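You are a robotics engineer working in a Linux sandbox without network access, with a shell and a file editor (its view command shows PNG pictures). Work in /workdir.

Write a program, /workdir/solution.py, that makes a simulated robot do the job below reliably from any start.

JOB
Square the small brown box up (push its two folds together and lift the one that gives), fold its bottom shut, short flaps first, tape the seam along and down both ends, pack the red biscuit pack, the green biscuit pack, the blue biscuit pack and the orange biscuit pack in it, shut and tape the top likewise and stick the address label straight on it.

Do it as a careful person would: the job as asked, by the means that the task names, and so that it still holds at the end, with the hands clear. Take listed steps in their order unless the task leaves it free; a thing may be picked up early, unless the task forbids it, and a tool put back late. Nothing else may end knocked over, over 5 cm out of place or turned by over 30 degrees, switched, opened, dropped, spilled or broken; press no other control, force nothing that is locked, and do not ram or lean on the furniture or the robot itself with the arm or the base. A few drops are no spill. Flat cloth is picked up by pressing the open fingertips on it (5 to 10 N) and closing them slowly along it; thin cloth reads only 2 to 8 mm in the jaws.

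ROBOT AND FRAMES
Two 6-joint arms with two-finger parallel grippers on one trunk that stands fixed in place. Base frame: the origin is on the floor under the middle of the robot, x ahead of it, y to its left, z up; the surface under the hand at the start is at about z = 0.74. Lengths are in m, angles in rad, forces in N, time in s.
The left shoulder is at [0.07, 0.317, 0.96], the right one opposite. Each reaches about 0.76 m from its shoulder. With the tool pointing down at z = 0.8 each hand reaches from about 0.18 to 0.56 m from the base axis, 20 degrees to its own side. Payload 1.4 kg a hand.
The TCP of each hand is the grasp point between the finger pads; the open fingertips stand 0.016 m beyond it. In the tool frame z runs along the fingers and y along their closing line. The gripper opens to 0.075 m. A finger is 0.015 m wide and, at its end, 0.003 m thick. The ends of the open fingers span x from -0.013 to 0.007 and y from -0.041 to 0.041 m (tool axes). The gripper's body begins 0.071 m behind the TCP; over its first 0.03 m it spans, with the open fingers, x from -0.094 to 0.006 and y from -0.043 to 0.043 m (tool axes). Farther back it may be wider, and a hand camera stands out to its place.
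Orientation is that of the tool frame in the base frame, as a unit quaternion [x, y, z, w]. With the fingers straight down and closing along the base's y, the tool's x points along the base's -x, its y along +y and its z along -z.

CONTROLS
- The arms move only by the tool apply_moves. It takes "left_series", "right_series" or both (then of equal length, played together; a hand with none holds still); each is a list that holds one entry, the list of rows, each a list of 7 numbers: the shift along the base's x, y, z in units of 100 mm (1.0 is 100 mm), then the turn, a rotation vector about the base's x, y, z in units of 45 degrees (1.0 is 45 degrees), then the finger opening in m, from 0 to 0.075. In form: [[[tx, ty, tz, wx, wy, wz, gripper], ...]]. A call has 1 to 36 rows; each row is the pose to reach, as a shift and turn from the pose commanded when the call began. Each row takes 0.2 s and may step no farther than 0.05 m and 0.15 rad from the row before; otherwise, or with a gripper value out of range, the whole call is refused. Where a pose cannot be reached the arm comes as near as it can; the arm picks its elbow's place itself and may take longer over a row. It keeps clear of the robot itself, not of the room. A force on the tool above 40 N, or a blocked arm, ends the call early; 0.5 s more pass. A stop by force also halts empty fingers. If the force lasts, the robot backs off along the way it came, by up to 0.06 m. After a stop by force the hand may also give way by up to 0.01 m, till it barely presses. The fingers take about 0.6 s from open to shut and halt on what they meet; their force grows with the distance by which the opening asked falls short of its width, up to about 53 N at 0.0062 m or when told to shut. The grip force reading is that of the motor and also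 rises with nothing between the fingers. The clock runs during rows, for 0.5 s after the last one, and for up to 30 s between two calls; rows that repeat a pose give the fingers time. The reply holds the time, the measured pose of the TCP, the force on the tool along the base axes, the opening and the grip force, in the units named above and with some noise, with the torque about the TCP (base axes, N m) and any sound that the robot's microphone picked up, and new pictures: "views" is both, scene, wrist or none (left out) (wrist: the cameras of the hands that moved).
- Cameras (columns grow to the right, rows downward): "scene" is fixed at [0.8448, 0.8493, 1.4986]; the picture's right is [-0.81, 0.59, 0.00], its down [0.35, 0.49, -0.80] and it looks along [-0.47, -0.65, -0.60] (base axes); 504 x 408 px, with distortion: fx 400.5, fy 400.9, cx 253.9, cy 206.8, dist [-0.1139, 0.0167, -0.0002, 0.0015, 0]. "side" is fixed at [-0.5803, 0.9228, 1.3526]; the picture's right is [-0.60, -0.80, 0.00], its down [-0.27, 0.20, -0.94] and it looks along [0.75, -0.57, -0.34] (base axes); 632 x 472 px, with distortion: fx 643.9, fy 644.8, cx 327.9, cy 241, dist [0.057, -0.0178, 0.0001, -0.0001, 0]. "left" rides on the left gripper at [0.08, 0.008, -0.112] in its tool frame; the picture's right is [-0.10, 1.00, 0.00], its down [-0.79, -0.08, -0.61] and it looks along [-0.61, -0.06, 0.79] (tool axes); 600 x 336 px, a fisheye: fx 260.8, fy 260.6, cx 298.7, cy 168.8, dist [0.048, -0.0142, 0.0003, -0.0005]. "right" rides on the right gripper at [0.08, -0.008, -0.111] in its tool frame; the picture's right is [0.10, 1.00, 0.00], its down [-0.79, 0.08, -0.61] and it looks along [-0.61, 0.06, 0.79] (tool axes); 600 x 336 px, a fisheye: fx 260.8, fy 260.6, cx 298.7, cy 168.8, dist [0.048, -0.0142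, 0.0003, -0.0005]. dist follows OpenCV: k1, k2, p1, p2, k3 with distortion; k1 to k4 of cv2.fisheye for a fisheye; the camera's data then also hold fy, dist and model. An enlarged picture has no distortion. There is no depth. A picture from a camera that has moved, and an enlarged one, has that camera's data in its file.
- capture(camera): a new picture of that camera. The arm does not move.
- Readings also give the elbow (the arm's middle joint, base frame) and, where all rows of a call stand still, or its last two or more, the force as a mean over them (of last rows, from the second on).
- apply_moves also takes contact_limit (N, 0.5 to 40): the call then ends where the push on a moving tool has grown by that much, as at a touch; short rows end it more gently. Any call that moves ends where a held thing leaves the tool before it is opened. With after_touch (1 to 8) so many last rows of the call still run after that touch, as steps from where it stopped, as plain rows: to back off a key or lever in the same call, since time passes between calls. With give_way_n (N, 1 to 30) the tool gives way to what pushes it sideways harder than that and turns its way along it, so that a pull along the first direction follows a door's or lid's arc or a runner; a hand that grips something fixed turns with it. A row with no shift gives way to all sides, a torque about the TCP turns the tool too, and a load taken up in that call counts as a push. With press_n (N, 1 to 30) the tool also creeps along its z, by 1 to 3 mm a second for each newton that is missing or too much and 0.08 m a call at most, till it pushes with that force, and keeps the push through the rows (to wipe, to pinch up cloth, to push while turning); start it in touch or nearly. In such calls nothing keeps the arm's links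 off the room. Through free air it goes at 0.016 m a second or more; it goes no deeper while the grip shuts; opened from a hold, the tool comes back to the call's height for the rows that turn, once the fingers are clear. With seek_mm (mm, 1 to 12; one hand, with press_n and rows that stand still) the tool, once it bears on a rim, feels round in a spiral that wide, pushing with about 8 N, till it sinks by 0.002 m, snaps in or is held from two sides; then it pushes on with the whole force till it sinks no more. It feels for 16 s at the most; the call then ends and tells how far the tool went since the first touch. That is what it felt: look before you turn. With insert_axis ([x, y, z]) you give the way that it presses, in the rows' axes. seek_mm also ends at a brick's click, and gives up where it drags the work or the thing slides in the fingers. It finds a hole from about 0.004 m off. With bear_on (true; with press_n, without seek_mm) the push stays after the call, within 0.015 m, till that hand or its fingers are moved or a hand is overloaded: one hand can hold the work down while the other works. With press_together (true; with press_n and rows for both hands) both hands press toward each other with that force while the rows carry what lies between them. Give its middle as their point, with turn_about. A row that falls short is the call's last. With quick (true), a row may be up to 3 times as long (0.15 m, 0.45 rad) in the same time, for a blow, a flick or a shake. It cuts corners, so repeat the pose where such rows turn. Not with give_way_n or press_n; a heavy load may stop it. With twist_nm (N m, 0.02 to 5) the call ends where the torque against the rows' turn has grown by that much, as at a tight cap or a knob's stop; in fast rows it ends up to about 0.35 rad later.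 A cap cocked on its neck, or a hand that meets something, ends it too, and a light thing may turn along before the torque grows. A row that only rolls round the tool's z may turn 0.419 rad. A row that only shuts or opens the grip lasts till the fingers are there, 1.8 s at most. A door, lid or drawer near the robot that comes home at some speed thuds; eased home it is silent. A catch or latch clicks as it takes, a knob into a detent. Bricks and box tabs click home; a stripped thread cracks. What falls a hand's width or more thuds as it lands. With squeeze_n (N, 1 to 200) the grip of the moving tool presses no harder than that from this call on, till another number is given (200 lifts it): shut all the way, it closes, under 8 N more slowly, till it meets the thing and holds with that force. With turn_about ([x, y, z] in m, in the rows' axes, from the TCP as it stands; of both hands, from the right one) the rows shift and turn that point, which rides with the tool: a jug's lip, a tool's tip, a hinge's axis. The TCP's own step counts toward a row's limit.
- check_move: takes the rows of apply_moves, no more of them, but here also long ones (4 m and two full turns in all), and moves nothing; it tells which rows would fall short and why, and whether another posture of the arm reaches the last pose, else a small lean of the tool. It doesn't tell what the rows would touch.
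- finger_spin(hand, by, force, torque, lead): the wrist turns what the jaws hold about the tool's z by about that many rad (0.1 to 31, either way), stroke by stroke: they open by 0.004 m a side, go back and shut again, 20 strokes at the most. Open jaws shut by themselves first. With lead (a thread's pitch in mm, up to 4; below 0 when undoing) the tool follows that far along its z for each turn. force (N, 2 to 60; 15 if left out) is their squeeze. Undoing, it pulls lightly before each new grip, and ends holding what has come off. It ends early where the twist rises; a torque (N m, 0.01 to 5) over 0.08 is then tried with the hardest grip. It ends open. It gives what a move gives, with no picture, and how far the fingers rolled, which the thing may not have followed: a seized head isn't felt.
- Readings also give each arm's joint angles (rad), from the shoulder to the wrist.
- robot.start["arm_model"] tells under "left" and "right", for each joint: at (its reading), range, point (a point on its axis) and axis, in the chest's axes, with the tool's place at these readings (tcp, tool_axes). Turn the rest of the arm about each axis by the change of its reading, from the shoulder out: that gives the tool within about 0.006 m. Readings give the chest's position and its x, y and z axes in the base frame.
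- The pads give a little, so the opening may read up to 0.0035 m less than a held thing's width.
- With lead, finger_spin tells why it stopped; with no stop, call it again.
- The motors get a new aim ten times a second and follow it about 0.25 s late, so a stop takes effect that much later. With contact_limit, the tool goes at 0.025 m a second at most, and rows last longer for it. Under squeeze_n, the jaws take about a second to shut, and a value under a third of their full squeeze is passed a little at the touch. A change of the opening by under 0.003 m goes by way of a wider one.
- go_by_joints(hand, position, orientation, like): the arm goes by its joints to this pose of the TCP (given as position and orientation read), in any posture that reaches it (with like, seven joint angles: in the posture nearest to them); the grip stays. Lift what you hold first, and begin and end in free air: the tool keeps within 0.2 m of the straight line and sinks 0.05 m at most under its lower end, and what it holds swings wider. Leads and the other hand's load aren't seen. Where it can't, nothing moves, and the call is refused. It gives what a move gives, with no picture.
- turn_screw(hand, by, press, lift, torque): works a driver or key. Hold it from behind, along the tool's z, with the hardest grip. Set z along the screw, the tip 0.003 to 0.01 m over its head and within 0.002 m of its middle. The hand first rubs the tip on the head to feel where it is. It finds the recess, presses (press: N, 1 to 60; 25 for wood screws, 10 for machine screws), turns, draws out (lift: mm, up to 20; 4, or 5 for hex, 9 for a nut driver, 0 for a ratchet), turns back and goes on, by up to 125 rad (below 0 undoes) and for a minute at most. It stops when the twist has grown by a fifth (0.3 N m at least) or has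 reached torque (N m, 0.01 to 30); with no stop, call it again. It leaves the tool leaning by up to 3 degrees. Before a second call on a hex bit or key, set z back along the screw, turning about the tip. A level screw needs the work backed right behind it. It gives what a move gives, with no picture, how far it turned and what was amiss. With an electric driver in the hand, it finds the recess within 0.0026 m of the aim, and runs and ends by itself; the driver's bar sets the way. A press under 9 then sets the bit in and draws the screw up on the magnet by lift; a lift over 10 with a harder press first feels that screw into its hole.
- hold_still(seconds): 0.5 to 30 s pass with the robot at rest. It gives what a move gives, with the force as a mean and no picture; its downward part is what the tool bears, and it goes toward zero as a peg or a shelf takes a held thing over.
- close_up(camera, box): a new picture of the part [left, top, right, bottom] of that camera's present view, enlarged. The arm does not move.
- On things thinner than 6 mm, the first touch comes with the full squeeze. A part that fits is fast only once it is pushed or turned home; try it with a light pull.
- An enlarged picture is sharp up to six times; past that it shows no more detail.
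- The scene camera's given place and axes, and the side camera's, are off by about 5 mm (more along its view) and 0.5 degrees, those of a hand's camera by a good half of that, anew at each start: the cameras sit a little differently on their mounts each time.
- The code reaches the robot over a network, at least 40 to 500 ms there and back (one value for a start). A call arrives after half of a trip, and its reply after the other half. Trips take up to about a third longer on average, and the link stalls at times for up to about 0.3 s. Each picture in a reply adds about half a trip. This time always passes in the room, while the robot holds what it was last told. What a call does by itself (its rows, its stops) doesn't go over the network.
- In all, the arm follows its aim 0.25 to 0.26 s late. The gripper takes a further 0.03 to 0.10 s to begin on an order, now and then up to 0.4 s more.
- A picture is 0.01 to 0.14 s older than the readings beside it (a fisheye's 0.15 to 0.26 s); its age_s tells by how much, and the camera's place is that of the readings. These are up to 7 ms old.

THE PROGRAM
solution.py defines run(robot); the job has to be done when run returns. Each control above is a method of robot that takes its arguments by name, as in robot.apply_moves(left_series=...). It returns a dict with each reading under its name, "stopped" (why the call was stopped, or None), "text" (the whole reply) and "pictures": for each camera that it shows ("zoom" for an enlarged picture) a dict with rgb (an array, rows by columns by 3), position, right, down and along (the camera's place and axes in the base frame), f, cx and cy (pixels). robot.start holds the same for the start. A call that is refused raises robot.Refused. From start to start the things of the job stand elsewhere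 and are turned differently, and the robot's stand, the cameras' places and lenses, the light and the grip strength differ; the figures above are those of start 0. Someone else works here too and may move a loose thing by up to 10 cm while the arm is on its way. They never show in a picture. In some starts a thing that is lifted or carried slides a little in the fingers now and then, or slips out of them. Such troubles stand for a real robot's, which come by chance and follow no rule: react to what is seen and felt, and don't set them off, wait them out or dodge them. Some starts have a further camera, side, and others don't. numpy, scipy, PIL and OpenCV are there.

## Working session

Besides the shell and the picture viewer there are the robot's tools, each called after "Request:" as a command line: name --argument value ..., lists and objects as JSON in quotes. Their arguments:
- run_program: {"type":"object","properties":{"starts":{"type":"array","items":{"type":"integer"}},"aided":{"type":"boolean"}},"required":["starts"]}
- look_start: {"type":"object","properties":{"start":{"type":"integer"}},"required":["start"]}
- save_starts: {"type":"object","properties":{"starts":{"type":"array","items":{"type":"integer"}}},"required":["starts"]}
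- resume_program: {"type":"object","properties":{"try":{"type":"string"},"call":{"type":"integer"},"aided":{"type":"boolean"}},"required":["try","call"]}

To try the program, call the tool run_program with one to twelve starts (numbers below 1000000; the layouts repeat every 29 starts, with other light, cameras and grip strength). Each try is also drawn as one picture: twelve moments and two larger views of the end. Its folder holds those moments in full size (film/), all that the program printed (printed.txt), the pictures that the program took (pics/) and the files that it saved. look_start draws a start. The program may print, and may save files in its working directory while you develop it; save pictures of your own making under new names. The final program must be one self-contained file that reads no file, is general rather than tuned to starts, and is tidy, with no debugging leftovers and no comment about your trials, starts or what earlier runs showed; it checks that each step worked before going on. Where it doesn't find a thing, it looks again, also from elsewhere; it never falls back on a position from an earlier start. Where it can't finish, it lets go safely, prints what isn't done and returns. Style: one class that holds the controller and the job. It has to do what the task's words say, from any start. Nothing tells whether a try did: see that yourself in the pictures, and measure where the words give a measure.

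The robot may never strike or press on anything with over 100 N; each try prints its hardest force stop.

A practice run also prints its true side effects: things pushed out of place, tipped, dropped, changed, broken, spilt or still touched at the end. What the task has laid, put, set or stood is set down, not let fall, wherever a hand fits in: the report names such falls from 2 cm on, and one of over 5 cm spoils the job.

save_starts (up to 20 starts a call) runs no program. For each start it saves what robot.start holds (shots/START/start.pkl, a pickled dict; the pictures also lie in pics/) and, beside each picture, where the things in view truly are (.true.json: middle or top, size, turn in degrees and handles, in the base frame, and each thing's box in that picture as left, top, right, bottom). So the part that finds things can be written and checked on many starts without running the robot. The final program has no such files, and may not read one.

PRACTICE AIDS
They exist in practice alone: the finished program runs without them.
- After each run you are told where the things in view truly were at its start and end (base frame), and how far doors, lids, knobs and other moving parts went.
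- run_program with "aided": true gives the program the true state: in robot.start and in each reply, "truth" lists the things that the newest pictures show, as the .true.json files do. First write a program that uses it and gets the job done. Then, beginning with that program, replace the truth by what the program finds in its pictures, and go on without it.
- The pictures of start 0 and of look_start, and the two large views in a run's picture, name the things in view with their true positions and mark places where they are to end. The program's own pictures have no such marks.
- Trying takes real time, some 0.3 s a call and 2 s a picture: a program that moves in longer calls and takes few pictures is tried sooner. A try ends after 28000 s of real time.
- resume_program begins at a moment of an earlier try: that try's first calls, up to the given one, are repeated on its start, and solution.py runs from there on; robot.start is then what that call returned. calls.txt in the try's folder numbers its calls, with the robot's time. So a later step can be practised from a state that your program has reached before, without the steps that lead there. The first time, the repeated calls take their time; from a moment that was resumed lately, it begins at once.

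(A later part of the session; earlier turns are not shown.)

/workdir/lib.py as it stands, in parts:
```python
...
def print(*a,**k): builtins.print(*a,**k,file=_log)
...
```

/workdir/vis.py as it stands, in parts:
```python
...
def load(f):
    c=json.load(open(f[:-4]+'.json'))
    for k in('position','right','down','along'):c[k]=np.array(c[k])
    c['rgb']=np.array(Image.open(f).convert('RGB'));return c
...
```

```bash
cd /workdir; ls; cat lib.py
```

```text
__pycache__
cal0.pkl
cal0.py
hand.py
jfit.py
job.py
kin.py
lib.py
mock.py
mont.py
pics
runs
shots
solution.py
start0
tr.py
v.sh
vis.py
import numpy as np, json, time, builtins
from kin import *
from vis import *
np.set_printoptions(precision=4,suppress=True,linewidth=200)
_log=open('log.txt','a',buffering=1)
def print(*a,**k): builtins.print(*a,**k,file=_log)
HANDS=('left','right')
FRIC=np.array([.35,1.12,1.15,1.35,1.0,1.05])*D
KP=np.array([80,80,80,10,10,10.])
OFFS={1:{'left':[-0.2,0.7,-1.6,2.4,1,0.6],'right':[-1.8,2.3,-1.7,3.9,-1.2,-4.4]},3:{'left':[0.4,.8,-1.2,2.2,2.8,-1.3],'right':[-2.4,0,-.1,2.3,-3.6,-4.8]}}
def tool(z,x):
    z=np.asarray(z,float);z=z/np.linalg.norm(z);x=np.asarray(x,float);x=x-z*(x@z);x/=np.linalg.norm(x)
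    return np.column_stack([x,np.cross(z,x),z])
def aim(yaw=0,tilt=0,roll=0):
    return rz(yaw*D)@ry(-tilt*D)@DOWN@rz(roll*D)
class Bot:
    def __init__(s,robot,start=None):
        s.r=robot;s.last=robot.start;s.T={}
        s.off={h:np.array(OFFS[start][h])*D if start in OFFS else np.zeros(6) for h in HANDS}
        s.cmd={h:s.read(h) for h in HANDS};s.des={h:s.pose(h) for h in HANDS};s.qd={h:s.q(h) for h in HANDS}
        s.grip={h:min(0.075,s.last[h+'_width']) for h in HANDS};s.sg={h:np.zeros(6) for h in HANDS};s.bias={h:np.zeros(6) for h in HANDS}
        s.force={h:np.zeros(3) for h in HANDS};s.load={h:None for h in HANDS};s.fric=FRIC.copy()
    def save(s):
        import pickle;pickle.dump({k:v for k,v in s.__dict__.items() if k not in('r','last','pic')},open(f'state_{s.n}.pkl','wb'));print('SAVED at call',s.n)
    def restore(s,f):
        import pickle;s.__dict__.update(pickle.load(open(f,'rb')))
        if type(s.r).__name__=='Mock':s.r.mock_set(s)
    n=0
    def call(s,name,**k):
        r=getattr(s.r,name)(**k);s.n+=1
        if 'left_position' in r:s.last=r
        if r.get('truth'):s.T={t['name']:t for t in r['truth']}
        s.pic=r
        if name in('capture','close_up','hold_still'):s.keep()
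        return r
    def keep(s):
        import pickle
        with open('states.pkl','ab') as f:pickle.dump({k:v for k,v in s.__dict__.items() if k not in('r','last','pic','cams')},f)
    def resume(s,run,n):
        import pickle
        with open(f'/workdir/runs/{run}/states.pkl','rb') as f:
            while True:
                d=pickle.load(f)
                if d.get('n')==n:break
        s.__dict__.update(d)
        if type(s.r).__name__=='Mock':s.r.mock_set(s)
    def read(s,h): return np.array(s.last[h+'_position']),Rot.from_quat(s.last[h+'_orientation']).as_matrix()
    def q(s,h): return np.delete(s.last[h+'_joint angles'],2)
    def pose(s,h): return fk(h,s.q(h)+s.off[h])
    def show(s,tag='',hands=HANDS):
        L=s.last
        for h in hands:
            p,R=s.pose(h);c,C=s.des[h]
            print(f"[{s.n}] {tag} {h[0].upper()} p={p.round(3)} dp={np.round((p-c)*1000).astype(int)} dr={np.round(logR(R@C.T)/D,1)} F={L[h+'_contact_force']} w={L[h+'_width']}",L['stopped'] or '')
    def sync(s,h,p,R):
        q=ik(h,p,R)[0]-s.off[h];P,Q=fk(h,q)
        s.call('go_by_joints',hand=h,position=P.tolist(),orientation=Rot.from_matrix(Q).as_quat().tolist())
        s.cmd[h]=(P,Q);s.des[h]=(np.array(p,float),R);s.qd[h]=q;s.sg[h]=np.zeros(6);s.keep()
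    def move(s,left=None,right=None,step=0.025,rstep=0.08,hold=0,**kw):
        """each: list of (p,R,grip,force) waypoints, None entries keep; both lists in step"""
        W={h:(w if isinstance(w,list) else [w]) for h,w in (('left',left),('right',right)) if w is not None}
        n=max(len(w) for w in W.values())
        path={h:[] for h in W};cur={h:(*s.des[h],s.grip[h],s.force[h]) for h in W}
        for i in range(n):
            nxt={};k=1
            for h,w in W.items():
                t=tuple(w[min(i,len(w)-1)])+(None,)*3
                nxt[h]=tuple(cur[h][j] if t[j] is None else np.asarray(t[j],float) for j in range(4))
                k=max(k,int(np.ceil(np.linalg.norm(nxt[h][0]-cur[h][0])/step-1e-6)),int(np.ceil(np.linalg.norm(logR(nxt[h][1]@cur[h][1].T))/rstep-1e-6)),int(np.ceil(np.linalg.norm(nxt[h][3]-cur[h][3])/3)))
            for h in W:
                a,b=cur[h],nxt[h];w=logR(b[1]@a[1].T)
                for j in range(1,k+1):
                    f=j/k;path[h].append((a[0]+f*(b[0]-a[0]),rv(f*w)@a[1],a[2]+f*(b[2]-a[2]),a[3]+f*(b[3]-a[3])))
                cur[h]=b
        rows={}
        for h in W:
            path[h]+=[path[h][-1]]*hold;rows[h]=[];worst=(9,None)
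            for p,R,g,F in path[h]:
                q,m=ik(h,p,R);J=jac(h,q);q=q-s.off[h]
                s.sg[h]=np.clip(s.sg[h]+(q-s.qd[h])/(0.15*D),-1,1);s.qd[h]=q
                Wr=np.r_[F,0,0,0]
                if s.load[h] is not None: G=np.array([0,0,s.load[h][0]]);Wr=Wr+np.r_[G,np.cross(R@s.load[h][1],G)]
                qc=q+s.fric*s.sg[h]+s.bias[h]+J.T@Wr/KP
                m=min(m,(qc-LO).min(),(HI-qc).min())
                if m<worst[0]:worst=(m,qc)
                qc=np.clip(qc,LO+.01,HI-.01);qc[2]=max(qc[2],0.33)
                rows[h].append((*fk(h,qc),float(np.clip(g,0,.075))))
            if worst[0]<0.01:print('  !! margin',h,round(worst[0],3),(worst[1]/D).round())
            s.des[h]=cur[h][:2];s.grip[h]=float(cur[h][2]);s.force[h]=cur[h][3]
        out={h:[] for h in W};prev={h:(*s.cmd[h],0) for h in W}
        for i in range(len(rows[h])):
            k=max(int(np.ceil(max(np.linalg.norm(rows[h][i][0]-prev[h][0])/.048,np.linalg.norm(logR(rows[h][i][1]@prev[h][1].T))/.145,1e-3))) for h in W)
            for h in W:
                a,b=prev[h],rows[h][i];w=logR(b[1]@a[1].T)
                out[h]+=[(a[0]+j/k*(b[0]-a[0]),rv(j/k*w)@a[1],b[2]) for j in range(1,k+1)];prev[h]=b
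        rows=out;N=len(rows[h]);views=kw.pop('views',None);i=0
        while i<N:
            j=min(N,i+36)
            for h in W:
                for k in range(i,j):
                    if np.linalg.norm(logR(rows[h][k][1]@s.cmd[h][1].T))>2.9: j=k;break
            a=dict(kw)
            if views and j==N:a['views']=views
            for h in W:
                c,C=s.cmd[h]
                a[h+'_series']=[[[*map(float,(p-c)*10),*map(float,logR(R@C.T)/(np.pi/4)),g] for p,R,g in rows[h][i:j]]]
            L=s.call('apply_moves',**a)
            extra=[l for l in L['text'].split('\n') if not l.startswith(('time','left_','right_','chest','left joints','right joints','stops so far'))]
            if extra: print('  TEXT',extra)
            for h in W:
                s.cmd[h]=rows[h][j-1][:2]
                with open('joints.jsonl','a') as f: f.write(json.dumps(dict(h=h,t=L['time'],qc=ik(h,*s.cmd[h])[0].tolist(),qd=s.qd[h].tolist(),sg=s.sg[h].tolist(),q=s.q(h).tolist(),F=L[h+'_contact_force'],T=L[h+'_ft_torque'],odd=bool(extra) or j<N))+'\n')
            if L['stopped'] or any('short' in l for l in extra):
                for h in W:s.cmd[h]=s.read(h);s.des[h]=s.pose(h);s.qd[h]=s.q(h);s.force[h]=np.zeros(3);s.sg[h]=np.zeros(6)
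                s.keep();return False
            i=j
        s.keep();return True
    def rebase(s,h,F):
        """the place reached becomes the aim; the push is carried on as force F"""
        s.des[h]=(s.pose(h)[0],s.des[h][1]);s.qd[h]=ik(h,*s.des[h])[0]-s.off[h];s.force[h]=np.array(F,float);return s.des[h][0]
    def go(s,h,p=None,R=None,g=None,F=None,**kw): return s.move(**{h:(p,R,g,F)},**kw)
    def angles(s,tag=''):
        t=s.T
        print('   ',tag,' '.join(f"{n[16:].replace(' flap','').replace(' bottom','B').replace(' top','T').replace(' wall','W')}={v['now']:g}" for n,v in sorted(t.items()) if 'now' in v),[(v['centre'],v['yaw'],v['tilt']) for n,v in t.items() if n=='small brown box'])
    def cap(s,c): return s.call('capture',camera=c)['pictures'][c]
    def zoom(s,c,box): return s.call('close_up',camera=c,box=[int(b) for b in box])['pictures']['zoom']
    def look(s,c,P,rad):
        if not hasattr(s,'cams'):s.cams={}
        if c not in s.cams:s.cams[c]=s.cap(c)
        cam=s.cams[c]
        u=project(cam,np.array([P]))[0];k=cam['f']*rad/np.linalg.norm(np.array(P)-cam['position'])
        H,W=cam['rgb'].shape[:2]
        return s.zoom(c,[max(0,u[0]-k*1.25),max(0,u[1]-k),min(W,u[0]+k*1.25),min(H,u[1]+k)])
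```

```bash
cd /workdir; cat job.py; cat runs/022_start1/solution.py; cat kin.py; cat vis.py; cat mock.py; cat v.sh
```

```text
from lib import *
N='small brown box'
UP=np.array([0,0,1.]);Z3=np.zeros(3)
def kabsch(A,B):
    a,b=A.mean(0),B.mean(0);U,S,V=np.linalg.svd((B-b).T@(A-a));R=U@np.diag([1,1,np.linalg.det(U@V)])@V
    return R,b-R@a
def tipped(R,tip,y=0,z=0.015): return np.asarray(tip)-y*R[:,1]-z*R[:,2]
class Job(Bot):
    def box(s,tag=None):
        """truth: centre, axes, wall angle"""
        s.cap('scene');T=s.T
        th=[(180-v['now'] if 'back' in n else v['now']) for n,v in T.items() if n.endswith(' wall')]
        th=(th[0] if th else getattr(s,'th',90));s.th=th;t=th*D
        e=np.array([np.cos(t),np.sin(t),0]);n=np.array([np.sin(t),-np.cos(t),0]);X=np.array([1.,0,0]);Y=np.array([0,1.,0])
        W={'front':-.075*e-.00175*Y,'back':.075*e+.00175*Y,'right':.11*X+.00175*n,'left':-.11*X-.00175*n}
        A=[];B=[]
        for w,c in W.items():
            k=N if w=='front' else f'{N} {w} wall'
            if k in T:A.append(c);B.append(T[k]['centre'])
            for f,sg in(('bottom',1),('top',-1)):
                k=f'{N} {w} {f} flap'
                if k in T:A.append(c+sg*UP*(.048 if w in('front','back') else .0445));B.append(T[k]['pivot'])
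        R,c=kabsch(np.array(A),np.array(B));s.B=(c,R)
        if tag:
            fl=' '.join(f"{n[16].upper()}{n.split()[4][0]}={v['now']:.0f}" for n,v in sorted(T.items()) if n.endswith('flap'))
            print(f"[{s.n}] {tag}: c={c.round(3)} X={R[:,0].round(2)} Z={R[:,2].round(2)} th={th} {fl}")
        return c,R,th
    def square(s,over=140):
        c,B,th=s.box('flat');X=B[:,0]*[1,1,0];X/=np.linalg.norm(X);Q=rz(np.arctan2(X[1],X[0])+np.pi/2)
        c=c*[1,1,0]+.74*UP;L=c-.185*X;Rf=c+.185*X
        RL=Q@rx(-25*D)@DOWN;RR=Q@rx(15*D)@DOWN;w=0.009
        pl=tipped(RL,L-.014*X);pr=tipped(RR,Rf-.004*X+.0125*UP,w/2+.0015)
        s.move(left=[(pl+.04*UP,RL,0),(pl-.004*UP,)],right=[(pr+.04*UP,RR,w),(pr-.006*UP,)],step=0.012);s.show('down')
        pl[2]=s.pose('left')[0][2];pr[2]=s.pose('right')[0][2]
        s.move(left=(pl,None,None,-4*UP),right=(pr+.016*-X,None,None,-2*UP),step=0.006)
        s.move(left=(None,None,None,10*X-4*UP),right=(None,None,None,-10*X-2*UP),hold=1);s.show('sq')
        pl=s.pose('left')[0];pr=s.pose('right')[0];o=pr-.15*X-.005*UP
        arc=lambda a:o+.15*(np.cos(a*D)*X+np.sin(a*D)*UP)
        s.move(left=(pl,None,None,14*X-4*UP),right=(arc(11),None,None,-14*X),step=0.006);s.box('14')
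        for F in (18,22,26):
            if s.th>5:break
            s.move(left=(None,None,None,F*X-4*UP),right=(None,None,None,-F*X),hold=1);s.box(str(F))
        P=[(20,9,0),(30,5,0),(45,3,.5),(60,2,1.5),(75,1,3),(88,1,3)]
        s.move(left=[(None,None,None,F*X-4*UP) for a,F,d in P],right=[(arc(a),None,None,-F*X-d*UP) for a,F,d in P],step=0.01);s.box('up');s.show();s.look('scene',c+.08*UP,.2)
        s.move(left=[(pl-.02*X+.02*UP,None,None,Z3),(pl-.12*X+.10*UP,),(pl-.16*X+.17*UP,)],step=0.015);s.box('left off')
        s.move(right=[(arc(a),Q@rx((15+(a-88)/3)*D)@DOWN,None,-X-3*UP) for a in np.linspace(88,over,8)],step=0.012);s.box('over');s.show();s.look('scene',c+.08*UP,.2)
        s.move(right=[(arc(a),Q@rx((15+(a-88)/3)*D)@DOWN,None,-2*UP) for a in np.linspace(over,88,8)],step=0.012);s.box('back')
        s.move(right=[(arc(88)+.02*UP+.01*X,None,None,Z3),(arc(88)+.04*UP+.08*X,)],step=0.012);s.box('rest');s.look('scene',c+.08*UP,.2)
    def stand(s,F=2.5,t=50):
        c,B,th=s.box('lying');X=B[:,0];Q=rz(np.arctan2(X[1],X[0])+np.pi/2)
        g=c+.035*B[:,2];R={'left':Q@rx(-t*D)@DOWN,'right':Q@rx(t*D)@DOWN}
        def W(g,gap,F):return {h:(tipped(R[h],g-SIDE[h]*(.1135+gap)*X),R[h],0,SIDE[h]*F*X) for h in HANDS}
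        s.move(**W(g+.08*UP,.04,0));s.move(**W(g,.02,0));s.move(**W(g,0,F),step=0.006);s.box('held');s.show()
        for k in (0.04,0.08,0.12):
            s.move(**W(g+k*UP,0,F),step=0.008);s.box(f'lift {k}');s.show();s.look('scene',c+.08*UP,.2)
import sys,os
sys.path.insert(0,'/workdir')
from job import *
def run(robot):
    s=Job(robot,1);s.restore('/workdir/runs/011_start1/state_9.pkl')
    s.move(left=(s.des['left'][0]+[0,0.005,0.045],None,None,Z3),right=(s.des['right'][0]+[0,-0.005,0.045],None,None,Z3))
    for tl,wl,tr,w in ((25,0,15,.017),(25,0,15,.024),(25,0,15,.012),(25,0,15,.032),(25,0,25,.012),(25,0,25,.018),(25,.03,15,.017),(25,.03,15,.024),(25,.03,15,.012),(25,.03,15,.032),(15,.05,15,.02),(15,.05,25,.012)):
        c,B,th=s.box();X=B[:,0]*[1,1,0];X/=np.linalg.norm(X);Q=rz(np.arctan2(X[1],X[0])+np.pi/2)
        c=c*[1,1,0]+.74*UP;L=c-.185*X;Rf=c+.185*X
        RL=Q@rx(-tl*D)@DOWN;RR=Q@rx(tr*D)@DOWN
        pl=tipped(RL,L-.010*X,wl/2);pr=tipped(RR,Rf-(w/2)*X+.0125*UP,w/2+.0015)
        s.move(left=[(pl+.04*UP,RL,wl),(pl-.012*UP,)],right=[(pr+.03*UP,RR,w),(pr-.018*UP,)],step=0.012)
        z0=[s.pose(h)[0][2] for h in HANDS]
        s.go('right',s.des['right'][0]-(.035+w/2)*X,step=0.008);z1=[s.pose(h)[0][2] for h in HANDS]
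        s.rebase('left',3*X-5*UP);s.rebase('right',-5*X-3*UP)
        s.move(left=(None,None,None,10*X-6*UP),right=(None,None,None,-10*X-3*UP),hold=1)
        z2=[s.pose(h)[0][2] for h in HANDS];s.zoom('left',[250,100,350,180]);s.zoom('right',[250,100,350,180])
        s.move(left=(None,None,None,10*X-6*UP),right=(s.des['right'][0]+.025*UP,None,None,-10*X),step=0.006);c,B,th=s.box();F=10
        zz=[(c-.185*B[:,0])[2],(c+.185*B[:,0])[2],s.pose('left')[0][2],s.pose('right')[0][2]]
        for F1 in (13,16,19,22,26):
            if s.th>4 or abs(s.last['right_contact_force'][1])<F-7:break
            F=F1;s.move(left=(None,None,None,F*X-6*UP),right=(None,None,None,-F*X),hold=1);s.box()
        f=lambda z:np.round((np.array(z)-.74)*1000,1)
        print((tl,wl,tr,w),'F',F,'th',s.th,'down',f(z0),'in',f(z1),'sq',f(z2),'folds,tcps',f(zz),s.last['right_contact_force'][1],c[:2].round(3))
        s.move(left=(None,None,None,4*X-4*UP),right=(None,None,None,-4*X))
        s.go('right',s.des['right'][0]-[0,0,0.022],step=0.006)
        s.move(left=[(None,None,None,Z3),(s.des['left'][0]-.01*X+.04*UP,)],right=[(None,None,None,Z3),(s.des['right'][0]+.01*X+.03*UP,)])
        c,B,th=s.box();d=np.array([.42,.0,0])-c*[1,1,0]
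        if np.linalg.norm(d)>.008:
            p=c*[1,1,0]+[0,-.08,.765];s.move(right=[(p+.03*UP,DOWN,.07),(p-.02*UP,),(p-.02*UP+d*(1+.01/np.linalg.norm(d)),),(p+d+.04*UP,)],step=.012)
import numpy as np
from scipy.spatial.transform import Rotation as Rot
def rv(v): return Rot.from_rotvec(np.asarray(v,float)).as_matrix()
def rx(a): return rv([a,0,0])
def ry(a): return rv([0,a,0])
def rz(a): return rv([0,0,a])
def logR(R): return Rot.from_matrix(R).as_rotvec()
D=np.pi/180
DOWN=np.diag([-1.,1,-1])
def fk_model(m,q,chest=(0,0,0.96)):
    p=np.array(m['tcp']);R=np.array(m['tool_axes']).T
    for j in range(6,-1,-1):
        ax=np.array(m['axis'][j]);
        if np.linalg.norm(ax)<.5: continue
        T=rv(ax/np.linalg.norm(ax)*(q[j]-m['at'][j]));o=np.array(m['point'][j])
        p=o+T@(p-o);R=T@R
    return p+chest,R
if __name__=='__main__':
    import pickle
    np.set_printoptions(precision=4,suppress=True)
    for s in (0,1,3,8):
      st=pickle.load(open(f'shots/{s}/start.pkl','rb'))
      for h in ('left','right'):
        m=st['arm_model'][h]
        print(s,h)
        for q in ([0,0,0,np.pi/2,0,np.pi/2,0],[0,0,0,np.pi/2,np.pi/2,np.pi/2,0],[0,0,0,np.pi/2,0,np.pi/2+.5,0],[0,0,0,np.pi/2,0,np.pi/2,0.5]):
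            p,R=fk_model(m,q);print(p,R[:,0],R[:,2])

LO=np.array([-2.58309,-1.53589,0.03491,-1.53589,0.03491,-2.05949]);HI=np.array([3.01942,2.05949,3.05433,1.53589,3.10669,2.05949])
SIDE={'left':1,'right':-1}
def ik(hand,p,R):
    """joints (6) and margin (rad, negative: out of range/reach)"""
    s=SIDE[hand]
    w=np.asarray(p)-0.044*R[:,0]-0.1664*R[:,2]-[0.06,0.3*s,0.96]
    h=np.arctan2(w[1],w[0]); L=rz(-h)@R
    z=L[:,2]; yaw=np.arcsin(np.clip(z[1],-1,1)); pitch=np.arctan2(-z[2],z[0])
    B=(ry(pitch)@rz(yaw)).T@L
    roll=np.arctan2(B[1,0],-B[2,0])
    r=np.hypot(w[0],w[1])-0.02-0.0739*np.cos(pitch); u=w[2]+0.0739*np.sin(pitch)
    a,b=0.264,0.25224; d=np.hypot(r,u)
    c=(d*d-a*a-b*b)/(2*a*b)
    e=np.arccos(np.clip(c,-1,1))
    q2=np.arctan2(r,u)-np.arctan2(b*np.sin(e),a+b*np.cos(e)); q4=e+0.24017
    q=np.array([-s*h,q2,q4,pitch+np.pi/2-q2-q4,np.pi/2+s*yaw,-s*roll])
    m=min((q-LO).min(),(HI-q).min(),(a+b-d)*10)
    return q,m
def fk(hand,q,full=False):
    s=SIDE[hand]; H=rz(-s*q[0]); o=np.array([0.06,0.3*s,0.96])
    j2=o+H@[0.02,0,0]; el=j2+H@ry(q[1])@[0,0,0.264]; j5=el+H@ry(q[1]+q[2])@[-0.06,0,0.245]
    P=H@ry(q[1]+q[2]+q[3]-np.pi/2); j6=j5+P@[0.0739,0,0]
    R=P@rz(s*(q[4]-np.pi/2))@rx(-s*q[5])@np.array([[0,0,1.],[0,1,0],[-1,0,0]])
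    p=j6+0.1664*R[:,2]+0.044*R[:,0]
    return (p,R,j2,el,j5,j6) if full else (p,R)
def jac(hand,q):
    p,R=fk(hand,q);J=np.zeros((6,6))
    for i in range(6):
        d=np.array(q,float);d[i]+=1e-6;p2,R2=fk(hand,d);J[:3,i]=(p2-p)/1e-6;J[3:,i]=logR(R2@R.T)/1e-6
    return J
import numpy as np, cv2, json
from PIL import Image
from kin import *
def project(c,P):
    X=(np.asarray(P,float)-c['position'])@np.array([c['right'],c['down'],c['along']]).T
    m=c.get('model');fy=c.get('fy',c['f'])
    if m=='fisheye':
        r=np.hypot(X[...,0],X[...,1])+1e-12;t=np.arctan2(r,X[...,2]);k=c['dist']
        d=t*(1+k[0]*t**2+k[1]*t**4+k[2]*t**6+k[3]*t**8)/r;x,y=X[...,0]*d,X[...,1]*d
    else:
        x,y=X[...,0]/X[...,2],X[...,1]/X[...,2]
        if m=='radial':
            k=c['dist'];r2=x*x+y*y;d=1+k[0]*r2+k[1]*r2**2+k[4]*r2**3
            x,y=x*d+2*k[2]*x*y+k[3]*(r2+2*x*x),y*d+k[2]*(r2+2*y*y)+2*k[3]*x*y
    return np.stack([c['f']*x+c['cx'],fy*y+c['cy']],-1)
def ray(c,uv):
    uv=np.asarray(uv,float);x=np.stack([(uv[...,0]-c['cx'])/c['f'],(uv[...,1]-c['cy'])/c.get('fy',c['f'])],-1);m=c.get('model')
    if m=='fisheye':
        d=np.linalg.norm(x,axis=-1)+1e-12;t=d.copy();k=c['dist']
        for i in range(8):t=d/(1+k[0]*t**2+k[1]*t**4+k[2]*t**6+k[3]*t**8)
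        X=np.concatenate([x*(np.sin(t)/d)[...,None],np.cos(t)[...,None]],-1)
    else:
        if m=='radial': x=cv2.undistortPoints(x.reshape(-1,1,2),np.eye(3),np.array(c['dist'],float)).reshape(x.shape)
        X=np.concatenate([x,np.ones_like(x[...,:1])],-1);X/=np.linalg.norm(X,axis=-1,keepdims=True)
    return X@np.array([c['right'],c['down'],c['along']])
def onz(c,uv,z):
    r=ray(c,uv);return c['position']+r*((z-c['position'][2])/r[...,2])[...,None]
def load(f):
    c=json.load(open(f[:-4]+'.json'))
    for k in('position','right','down','along'):c[k]=np.array(c[k])
    c['rgb']=np.array(Image.open(f).convert('RGB'));return c
def ortho(c,x0,x1,y0,y1,z,res=0.001,grid=0):
    xs=np.arange(x1,x0,-res);ys=np.arange(y1,y0,-res)
    P=np.stack([*np.meshgrid(xs,ys,indexing='ij'),np.full((len(xs),len(ys)),z)],-1)
    u=project(c,P).astype(np.float32);o=cv2.remap(c['rgb'],u[...,0],u[...,1],cv2.INTER_CUBIC)
    if grid:
        for g in np.arange(np.ceil(x0/grid)*grid,x1,grid):
            i=int(round((x1-g)/res));cv2.line(o,(0,i),(12,i),(255,255,0),1);cv2.putText(o,f'{g:.2f}',(14,i+4),0,0.35,(255,255,0))
        for g in np.arange(np.ceil(y0/grid)*grid,y1,grid):
            i=int(round((y1-g)/res));cv2.line(o,(i,0),(i,12),(255,255,0),1);cv2.putText(o,f'{g:.2f}',(i-14,24),0,0.35,(255,255,0))
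    return o
"""dry run of solution.py: perfect tracking, frozen truth.  usage: mock.py start"""
import sys,os,pickle,json,runpy,numpy as np,shutil
sys.path.insert(0,'/workdir')
from kin import *
class Mock:
    class Refused(Exception):pass
    def __init__(s,n):
        s.start=pickle.load(open(f'/workdir/shots/{n}/start.pkl','rb'));s.truth={}
        for c in ('scene','side','left','right'):
            f=f'/workdir/shots/{n}/pics/000_{c}.true.json'
            if os.path.exists(f): s.truth.update({t['name']:t for t in json.load(open(f))['things']})
        s.start['truth']=list(s.truth.values());s.t=0
        s.cmd={h:(np.array(s.start[h+'_position']),Rot.from_quat(s.start[h+'_orientation']).as_matrix()) for h in SIDE};s.w={h:.075 for h in SIDE}
    def mock_set(s,b):
        s.cmd=dict(b.cmd);s.truth.update(b.T)
    def rep(s,pics=()):
        r=dict(time=s.t,stopped=None,text='time',truth=list(s.truth.values()),pictures={})
        for h in SIDE:
            p,R=s.cmd[h];r.update({h+'_position':p.tolist(),h+'_orientation':Rot.from_matrix(R).as_quat().tolist(),h+'_contact_force':[0,0,0],h+'_ft_torque':[0,0,0],h+'_width':s.w[h],h+'_finger_force':0,h+'_joint angles':np.insert(ik(h,p,R)[0],2,0).tolist()})
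        for c in pics:r['pictures'][c]=s.start['pictures'].get(c,s.start['pictures']['scene'])
        return r
    def apply_moves(s,left_series=None,right_series=None,views=None,**k):
        for h,ser in (('left',left_series),('right',right_series)):
            if ser:
                c,C=s.cmd[h];a=np.array(ser[0]);assert 1<=len(a)<=36
                s.cmd[h]=(c+a[-1,:3]/10,rv(a[-1,3:6]*np.pi/4)@C);s.w[h]=a[-1,6];n=len(a)
        s.t+=.2*n+.5
        return s.rep({'both':('scene','left','right'),'scene':('scene',),'wrist':('left','right')}.get(views,()))
    def go_by_joints(s,hand,position,orientation,**k): s.cmd[hand]=(np.array(position),Rot.from_quat(orientation).as_matrix());return s.rep()
    def capture(s,camera): return s.rep([camera])
    def close_up(s,camera,box): return s.rep(['zoom'])
    def hold_still(s,seconds): s.t+=seconds;return s.rep()
shutil.rmtree('/tmp/mock',ignore_errors=True);os.makedirs('/tmp/mock');os.chdir('/tmp/mock')
m=Mock(int(sys.argv[1]));runpy.run_path('/workdir/'+(sys.argv[2] if len(sys.argv)>2 else 'solution.py'))['run'](m)
L=open('log.txt').read().split('\n')
for i,l in enumerate(L):
    if '!!' in l:print(l,'| before:',next((x[:40] for x in L[i+1:] if '!!' not in x),''))
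print('mock ok, time',round(m.t))
#!/bin/bash
r=$(ls -d /workdir/runs/* | tail -1); echo $r
cat $r/log.txt 2>/dev/null | cut -c1-260; tail -5 $r/printed.txt
rm -f /workdir/pics/a.png
f=$(ls $r/pics/*${1}*.png 2>/dev/null| grep -v /000_); [ -n "$f" ] && python3 /workdir/mont.py /workdir/pics/a.png ${2:-4} ${3:-420} $f
```

View /workdir/start0/pics/000_scene.png

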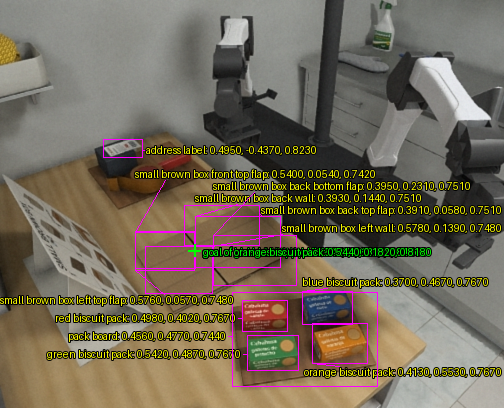

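```bash
cd /workdir; ls runs shots pics; python3 -c "
import json
for t in json.load(open('shots/1/pics/000_scene.true.json'))['things']: print(t)
" | cut -c1-420; cat hand.py; cat cal0.py
```

```text
pics:
a.png
b.png
m_scene.png

runs:
002_start0
003_start8
004_start8
005_start1
006_start1
006_start3
007_start1
008_start1
009_start1
010_start1
011_start1
012_start1
013_start1
014_start1
015_start1
016_start1
017_start1
018_start1
019_start1
020_start1
021_start1
022_start1

shots:
0
1
10
11
2
3
4
5
6
7
8
9
{'name': 'small brown box', 'centre': [0.444, 0.055, 0.742], 'size': [0.22, 0.096, 0.004], 'yaw': -90.0, 'tilt': 0, 'foot_top_z': [0.74, 0.743], 'box': [198, 236, 255, 269]}
{'name': 'red biscuit pack', 'centre': [0.437, 0.325, 0.767], 'size': [0.098, 0.05, 0.038], 'yaw': 93.0, 'tilt': 0, 'foot_top_z': [0.748, 0.786], 'box': [256, 270, 297, 312]}
{'name': 'small brown box inside', 'top': [0.402, 0.055, 0.818], 'size': [0.208, 0.138], 'yaw': -90.0}
{'name': 'green biscuit pack', 'centre': [0.532, 0.337, 0.767], 'size': [0.098, 0.05, 0.038], 'yaw': 96.0, 'tilt': 0, 'foot_top_z': [0.748, 0.786], 'box': [227, 288, 268, 332]}
{'name': 'blue biscuit pack', 'centre': [0.418, 0.467, 0.767], 'size': [0.098, 0.05, 0.038], 'yaw': 99.0, 'tilt': 0, 'foot_top_z': [0.748, 0.786], 'box': [295, 303, 341, 348]}
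{'name': 'orange biscuit pack', 'centre': [0.513, 0.48, 0.767], 'size': [0.098, 0.05, 0.038], 'yaw': 102.0, 'tilt': 0, 'foot_top_z': [0.748, 0.786], 'box': [265, 323, 313, 371]}
{'name': 'address label', 'centre': [0.5, -0.485, 0.823], 'size': [0.076, 0.114, 0.0], 'yaw': -90.0, 'tilt': 0, 'foot_top_z': [0.822, 0.824], 'box': [109, 135, 148, 152]}
{'name': 'small brown box back bottom flap', 'centre': [0.358, -0.095, 0.751], 'handles': [[0.328, -0.13, 0.751]], 'moves': 'turns', 'axis': [0.0, -1.0, 0.0], 'pivot': [0.396, -0.095, 0.751], 'now': 0.0, 'shut_open': [90.0, 0.0], 'box': [194, 182, 248, 224]}
{'name': 'small brown box right bottom flap', 'centre': [0.362, -0.13, 0.744], 'handles': [[0.332, -0.106, 0.744]], 'moves': 'turns', 'axis': [0.0, 1.0, -0.03], 'pivot': [0.4, -0.13, 0.744], 'now': -0.0, 'shut_open': [90.0, 0.0]}
{'name': 'small brown box front bottom flap', 'centre': [0.358, 0.055, 0.742], 'handles': [[0.328, 0.091, 0.742]], 'moves': 'turns', 'axis': [0.0, 1.0, 0.0], 'pivot': [0.396, 0.055, 0.742], 'now': 0.0, 'shut_open': [90.0, 0.0], 'box': [227, 217, 276, 255]}
{'name': 'small brown box left bottom flap', 'centre': [0.362, 0.09, 0.748], 'handles': [[0.332, 0.066, 0.749]], 'moves': 'turns', 'axis': [0.0, -1.0, 0.03], 'pivot': [0.4, 0.09, 0.748], 'now': 0.0, 'shut_open': [90.0, 0.0], 'box': [227, 217, 275, 255]}
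{'name': 'small brown box back wall', 'centre': [0.445, -0.095, 0.751], 'moves': 'turns', 'axis': [-1.0, 0.0, 0.0], 'pivot': [0.445, -0.205, 0.749], 'now': 178.0, 'shut_open': [90.0, 0.0], 'box': [166, 189, 227, 237]}
{'name': 'small brown box left wall', 'centre': [0.444, 0.09, 0.748], 'moves': 'turns', 'axis': [-1.0, 0.0, 0.0], 'pivot': [0.444, 0.015, 0.749], 'now': 2.0, 'shut_open': [90.0, 0.0], 'box': [200, 225, 254, 268]}
{'name': 'small brown box back top flap', 'centre': [0.531, -0.095, 0.751], 'handles': [[0.561, -0.095, 0.751]], 'moves': 'turns', 'axis': [0.0, 1.0, 0.0], 'pivot': [0.493, -0.095, 0.751], 'now': 0.0, 'shut_open': [90.0, 0.0], 'box': [145, 199, 198, 245]}
{'name': 'small brown box front top flap', 'centre': [0.531, 0.055, 0.742], 'handles': [[0.561, 0.055, 0.742]], 'moves': 'turns', 'axis': [0.0, -1.0, 0.0], 'pivot': [0.493, 0.055, 0.742], 'now': 0.0, 'shut_open': [90.0, 0.0], 'box': [165, 235, 224, 279]}
{'name': 'small brown box left top flap', 'centre': [0.527, 0.09, 0.748], 'handles': [[0.557, 0.09, 0.748]], 'moves': 'turns', 'axis': [0.0, 1.0, -0.03], 'pivot': [0.489, 0.09, 0.748], 'now': 0.0, 'shut_open': [90.0, 0.0], 'box': [177, 236, 226, 278]}
from vis import *
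import glob,sys
r=sorted(glob.glob('runs/*'))[-1]
fs=sorted(glob.glob(r+'/pics/*zoom.png'));ps=json.load(open(r+'/poses.json'))
ims=[]
for i,(P,Q) in enumerate(ps):
    P=np.array(P);Q=np.array(Q);c=load(fs[i]);v=P-c['position']
    ax=0 if abs(Q[:,1]@v)>abs(Q[:,0]@v) else 1
    res=0.0005;a=np.arange(-0.14,0.14,res);z=np.arange(-0.27,0.04,res)
    X=P+z[:,None,None]*Q[:,2]+a[None,:,None]*Q[:,ax]
    u=project(c,X).astype(np.float32);o=cv2.remap(c['rgb'],u[...,0],u[...,1],cv2.INTER_CUBIC)
    o=(255*(o/255)**.6).astype(np.uint8)
    for g in np.arange(-0.12,0.14,.04):
        k=int((g+.14)/res);o[::4,k]=(255,0,0);cv2.putText(o,f'{g:.2f}',(k-14,14),0,.4,(255,255,0))
    for g in np.arange(-0.24,0.04,.04):
        k=int((g+.27)/res);o[k,::4]=(255,0,0);cv2.putText(o,f'{g:.2f}',(0,k),0,.4,(255,255,0))
    ims.append(o[:620,:560])
Image.fromarray(np.hstack(ims)).save('pics/b.png')
from vis import *
import glob,itertools,sys,pickle
from scipy.optimize import least_squares
from scipy.ndimage import map_coordinates
np.set_printoptions(precision=1,suppress=True,linewidth=200)
def rect(c,yaw,L,W,z):
    P=np.array([[L,W,0],[-L,W,0],[-L,-W,0],[L,-W,0]])/2@rz(yaw).T+[c[0],c[1],z]
    return [(P[i],P[(i+1)%4]) for i in range(4)]
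def model(T):
    S=[];t=T['small brown box'];yaw=t['yaw']*D
    if 'small brown box back wall' in T:
        v=np.array(T['small brown box back wall']['pivot'])-t['centre'];yaw=np.arctan2(v[1],v[0])
    o=np.array([*t['centre'][:2],0]);z=0.7525
    def seg(a,b): S.append(tuple(o+rz(yaw)@[*p,z] for p in(a,b)))
    for s in(1,-1):
        seg((0.259,s*.123),(0.043,s*.123));seg((0.037,s*.119),(-0.108,s*.119))
        for k in range(2):seg((0.043,s*.123),(0.043,s*.048));seg((0.038,s*.119),(0.038,s*.048))
    seg((0.26,.123),(0.26,-.123));seg((-.11,.119),(-.11,-.119))
    for n,t in T.items():
        if 'pack' in n or 'board' in n or 'label' in n and 'feeder' not in n: S+=rect(t['centre'],t['yaw']*D,*t['size'][:2],t['foot_top_z'][1])
    P=[];V=[]
    for a,b in S:
        n=max(2,int(np.linalg.norm(b-a)/0.008));P+=[a+(b-a)*f for f in(np.arange(n)+.5)/n];V+=[(b-a)/np.linalg.norm(b-a)]*n
    return np.array(P),np.array(V)
def edges(c):
    I=cv2.GaussianBlur(np.log(c['rgb'].astype(np.float32)+20),(0,0),0.9)
    gx=cv2.Sobel(I,cv2.CV_32F,1,0)/8;gy=cv2.Sobel(I,cv2.CV_32F,0,1)/8
    E=np.array([np.linalg.norm(gx*np.cos(a)+gy*np.sin(a),axis=2) for a in np.arange(8)*np.pi/8])
    E=np.maximum(E-0.6*np.roll(E,4,0),0);E=E/(E+0.04)
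    return E
def fit(c,T,mask):
    P,V=model(T);E=edges(c)*mask;H,W=mask.shape;rng=np.random.default_rng(0)
    piv=c['position']+0.14*c['along']
    def tf(x,P):
        R=Rot.from_rotvec(x[:,3:]).as_matrix();return np.einsum('nji,nkj->nki',R,P[None]-piv-x[:,None,:3])+piv
    u=project(c,P);ok=(u[:,0]>-30)&(u[:,0]<W+30)&(u[:,1]>-30)&(u[:,1]<H+30);P,V=P[ok],V[ok]
    d=project(c,P+1e-3*V)-project(c,P);k=np.round((np.arctan2(d[:,1],d[:,0])+np.pi/2)/(np.pi/8)).astype(int)%8
    mu=np.zeros(6);C=np.diag([.008]*3+[3.5*D]*3)**2
    for it,s in enumerate([5,4,3,3,2,2,1.5,1.5,1,1,1,.7,.7,.7,.7]):
        B=np.array([cv2.GaussianBlur(e,(0,0),s)-0.7*cv2.GaussianBlur(e,(0,0),s*4)*mask for e in E]);x=rng.multivariate_normal(mu,C,1500 if it<3 else 500)
        u=project(c,tf(x,P));sc=map_coordinates(B,[np.broadcast_to(k,u.shape[:2]),u[...,1],u[...,0]],order=1).sum(1)
        e=x[np.argsort(-sc)[:30]];mu=e.mean(0);C=np.cov(e.T)*1.3+0.1*C
    im=c['rgb'].copy()
    for p in project(c,tf(mu[None],P))[0]:cv2.circle(im,tuple(np.round(p).astype(int)),1,(0,255,255),-1)
    return mu,piv,sc.max(),im
if __name__=='__main__':
  data=[];ims=[]
  for run in sys.argv[1:]:
    P=[json.loads(l) for l in open(run+'/poses.jsonl')];T={}
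    for p in P:T.update({t['name']:t for t in p['truth']})
    files={h:[f for f in sorted(glob.glob(run+f'/pics/*_{h}.png')) if '000_' not in f] for h in SIDE}
    masks={h:cv2.erode((np.max([load(f)['rgb'][...,0] for f in files[h]],0)>120).astype(np.uint8),np.ones((7,7))).astype(np.float32) for h in SIDE}
    for p in P:
        c=load(files[p['h']].pop(0));x,piv,e,im=fit(c,T,masks[p['h']]);ims.append(cv2.resize(im,(400,224)))
        R=Rot.from_quat(p['o']).as_matrix();t=np.array(p['p']);dt=x[:3]+(rv(x[3:])-np.eye(3))@(t-piv)
        q=np.delete(p['q'],2);H=rz(-SIDE[p['h']]*q[0])
        print(p['h'][0],round(e),'dTCP(arm)',H.T@dt*1000,'rot arm',H.T@x[3:]/D,'rot tool',R.T@x[3:]/D,'q',(q/D).round().astype(int))
        data.append((run,p['h'],q,dt,x[3:],e))
  pickle.dump(data,open('cal0.pkl','wb'))
  Image.fromarray(np.vstack([np.hstack(ims[i:i+4]) for i in range(0,16,4)])).save('pics/a.png')
```

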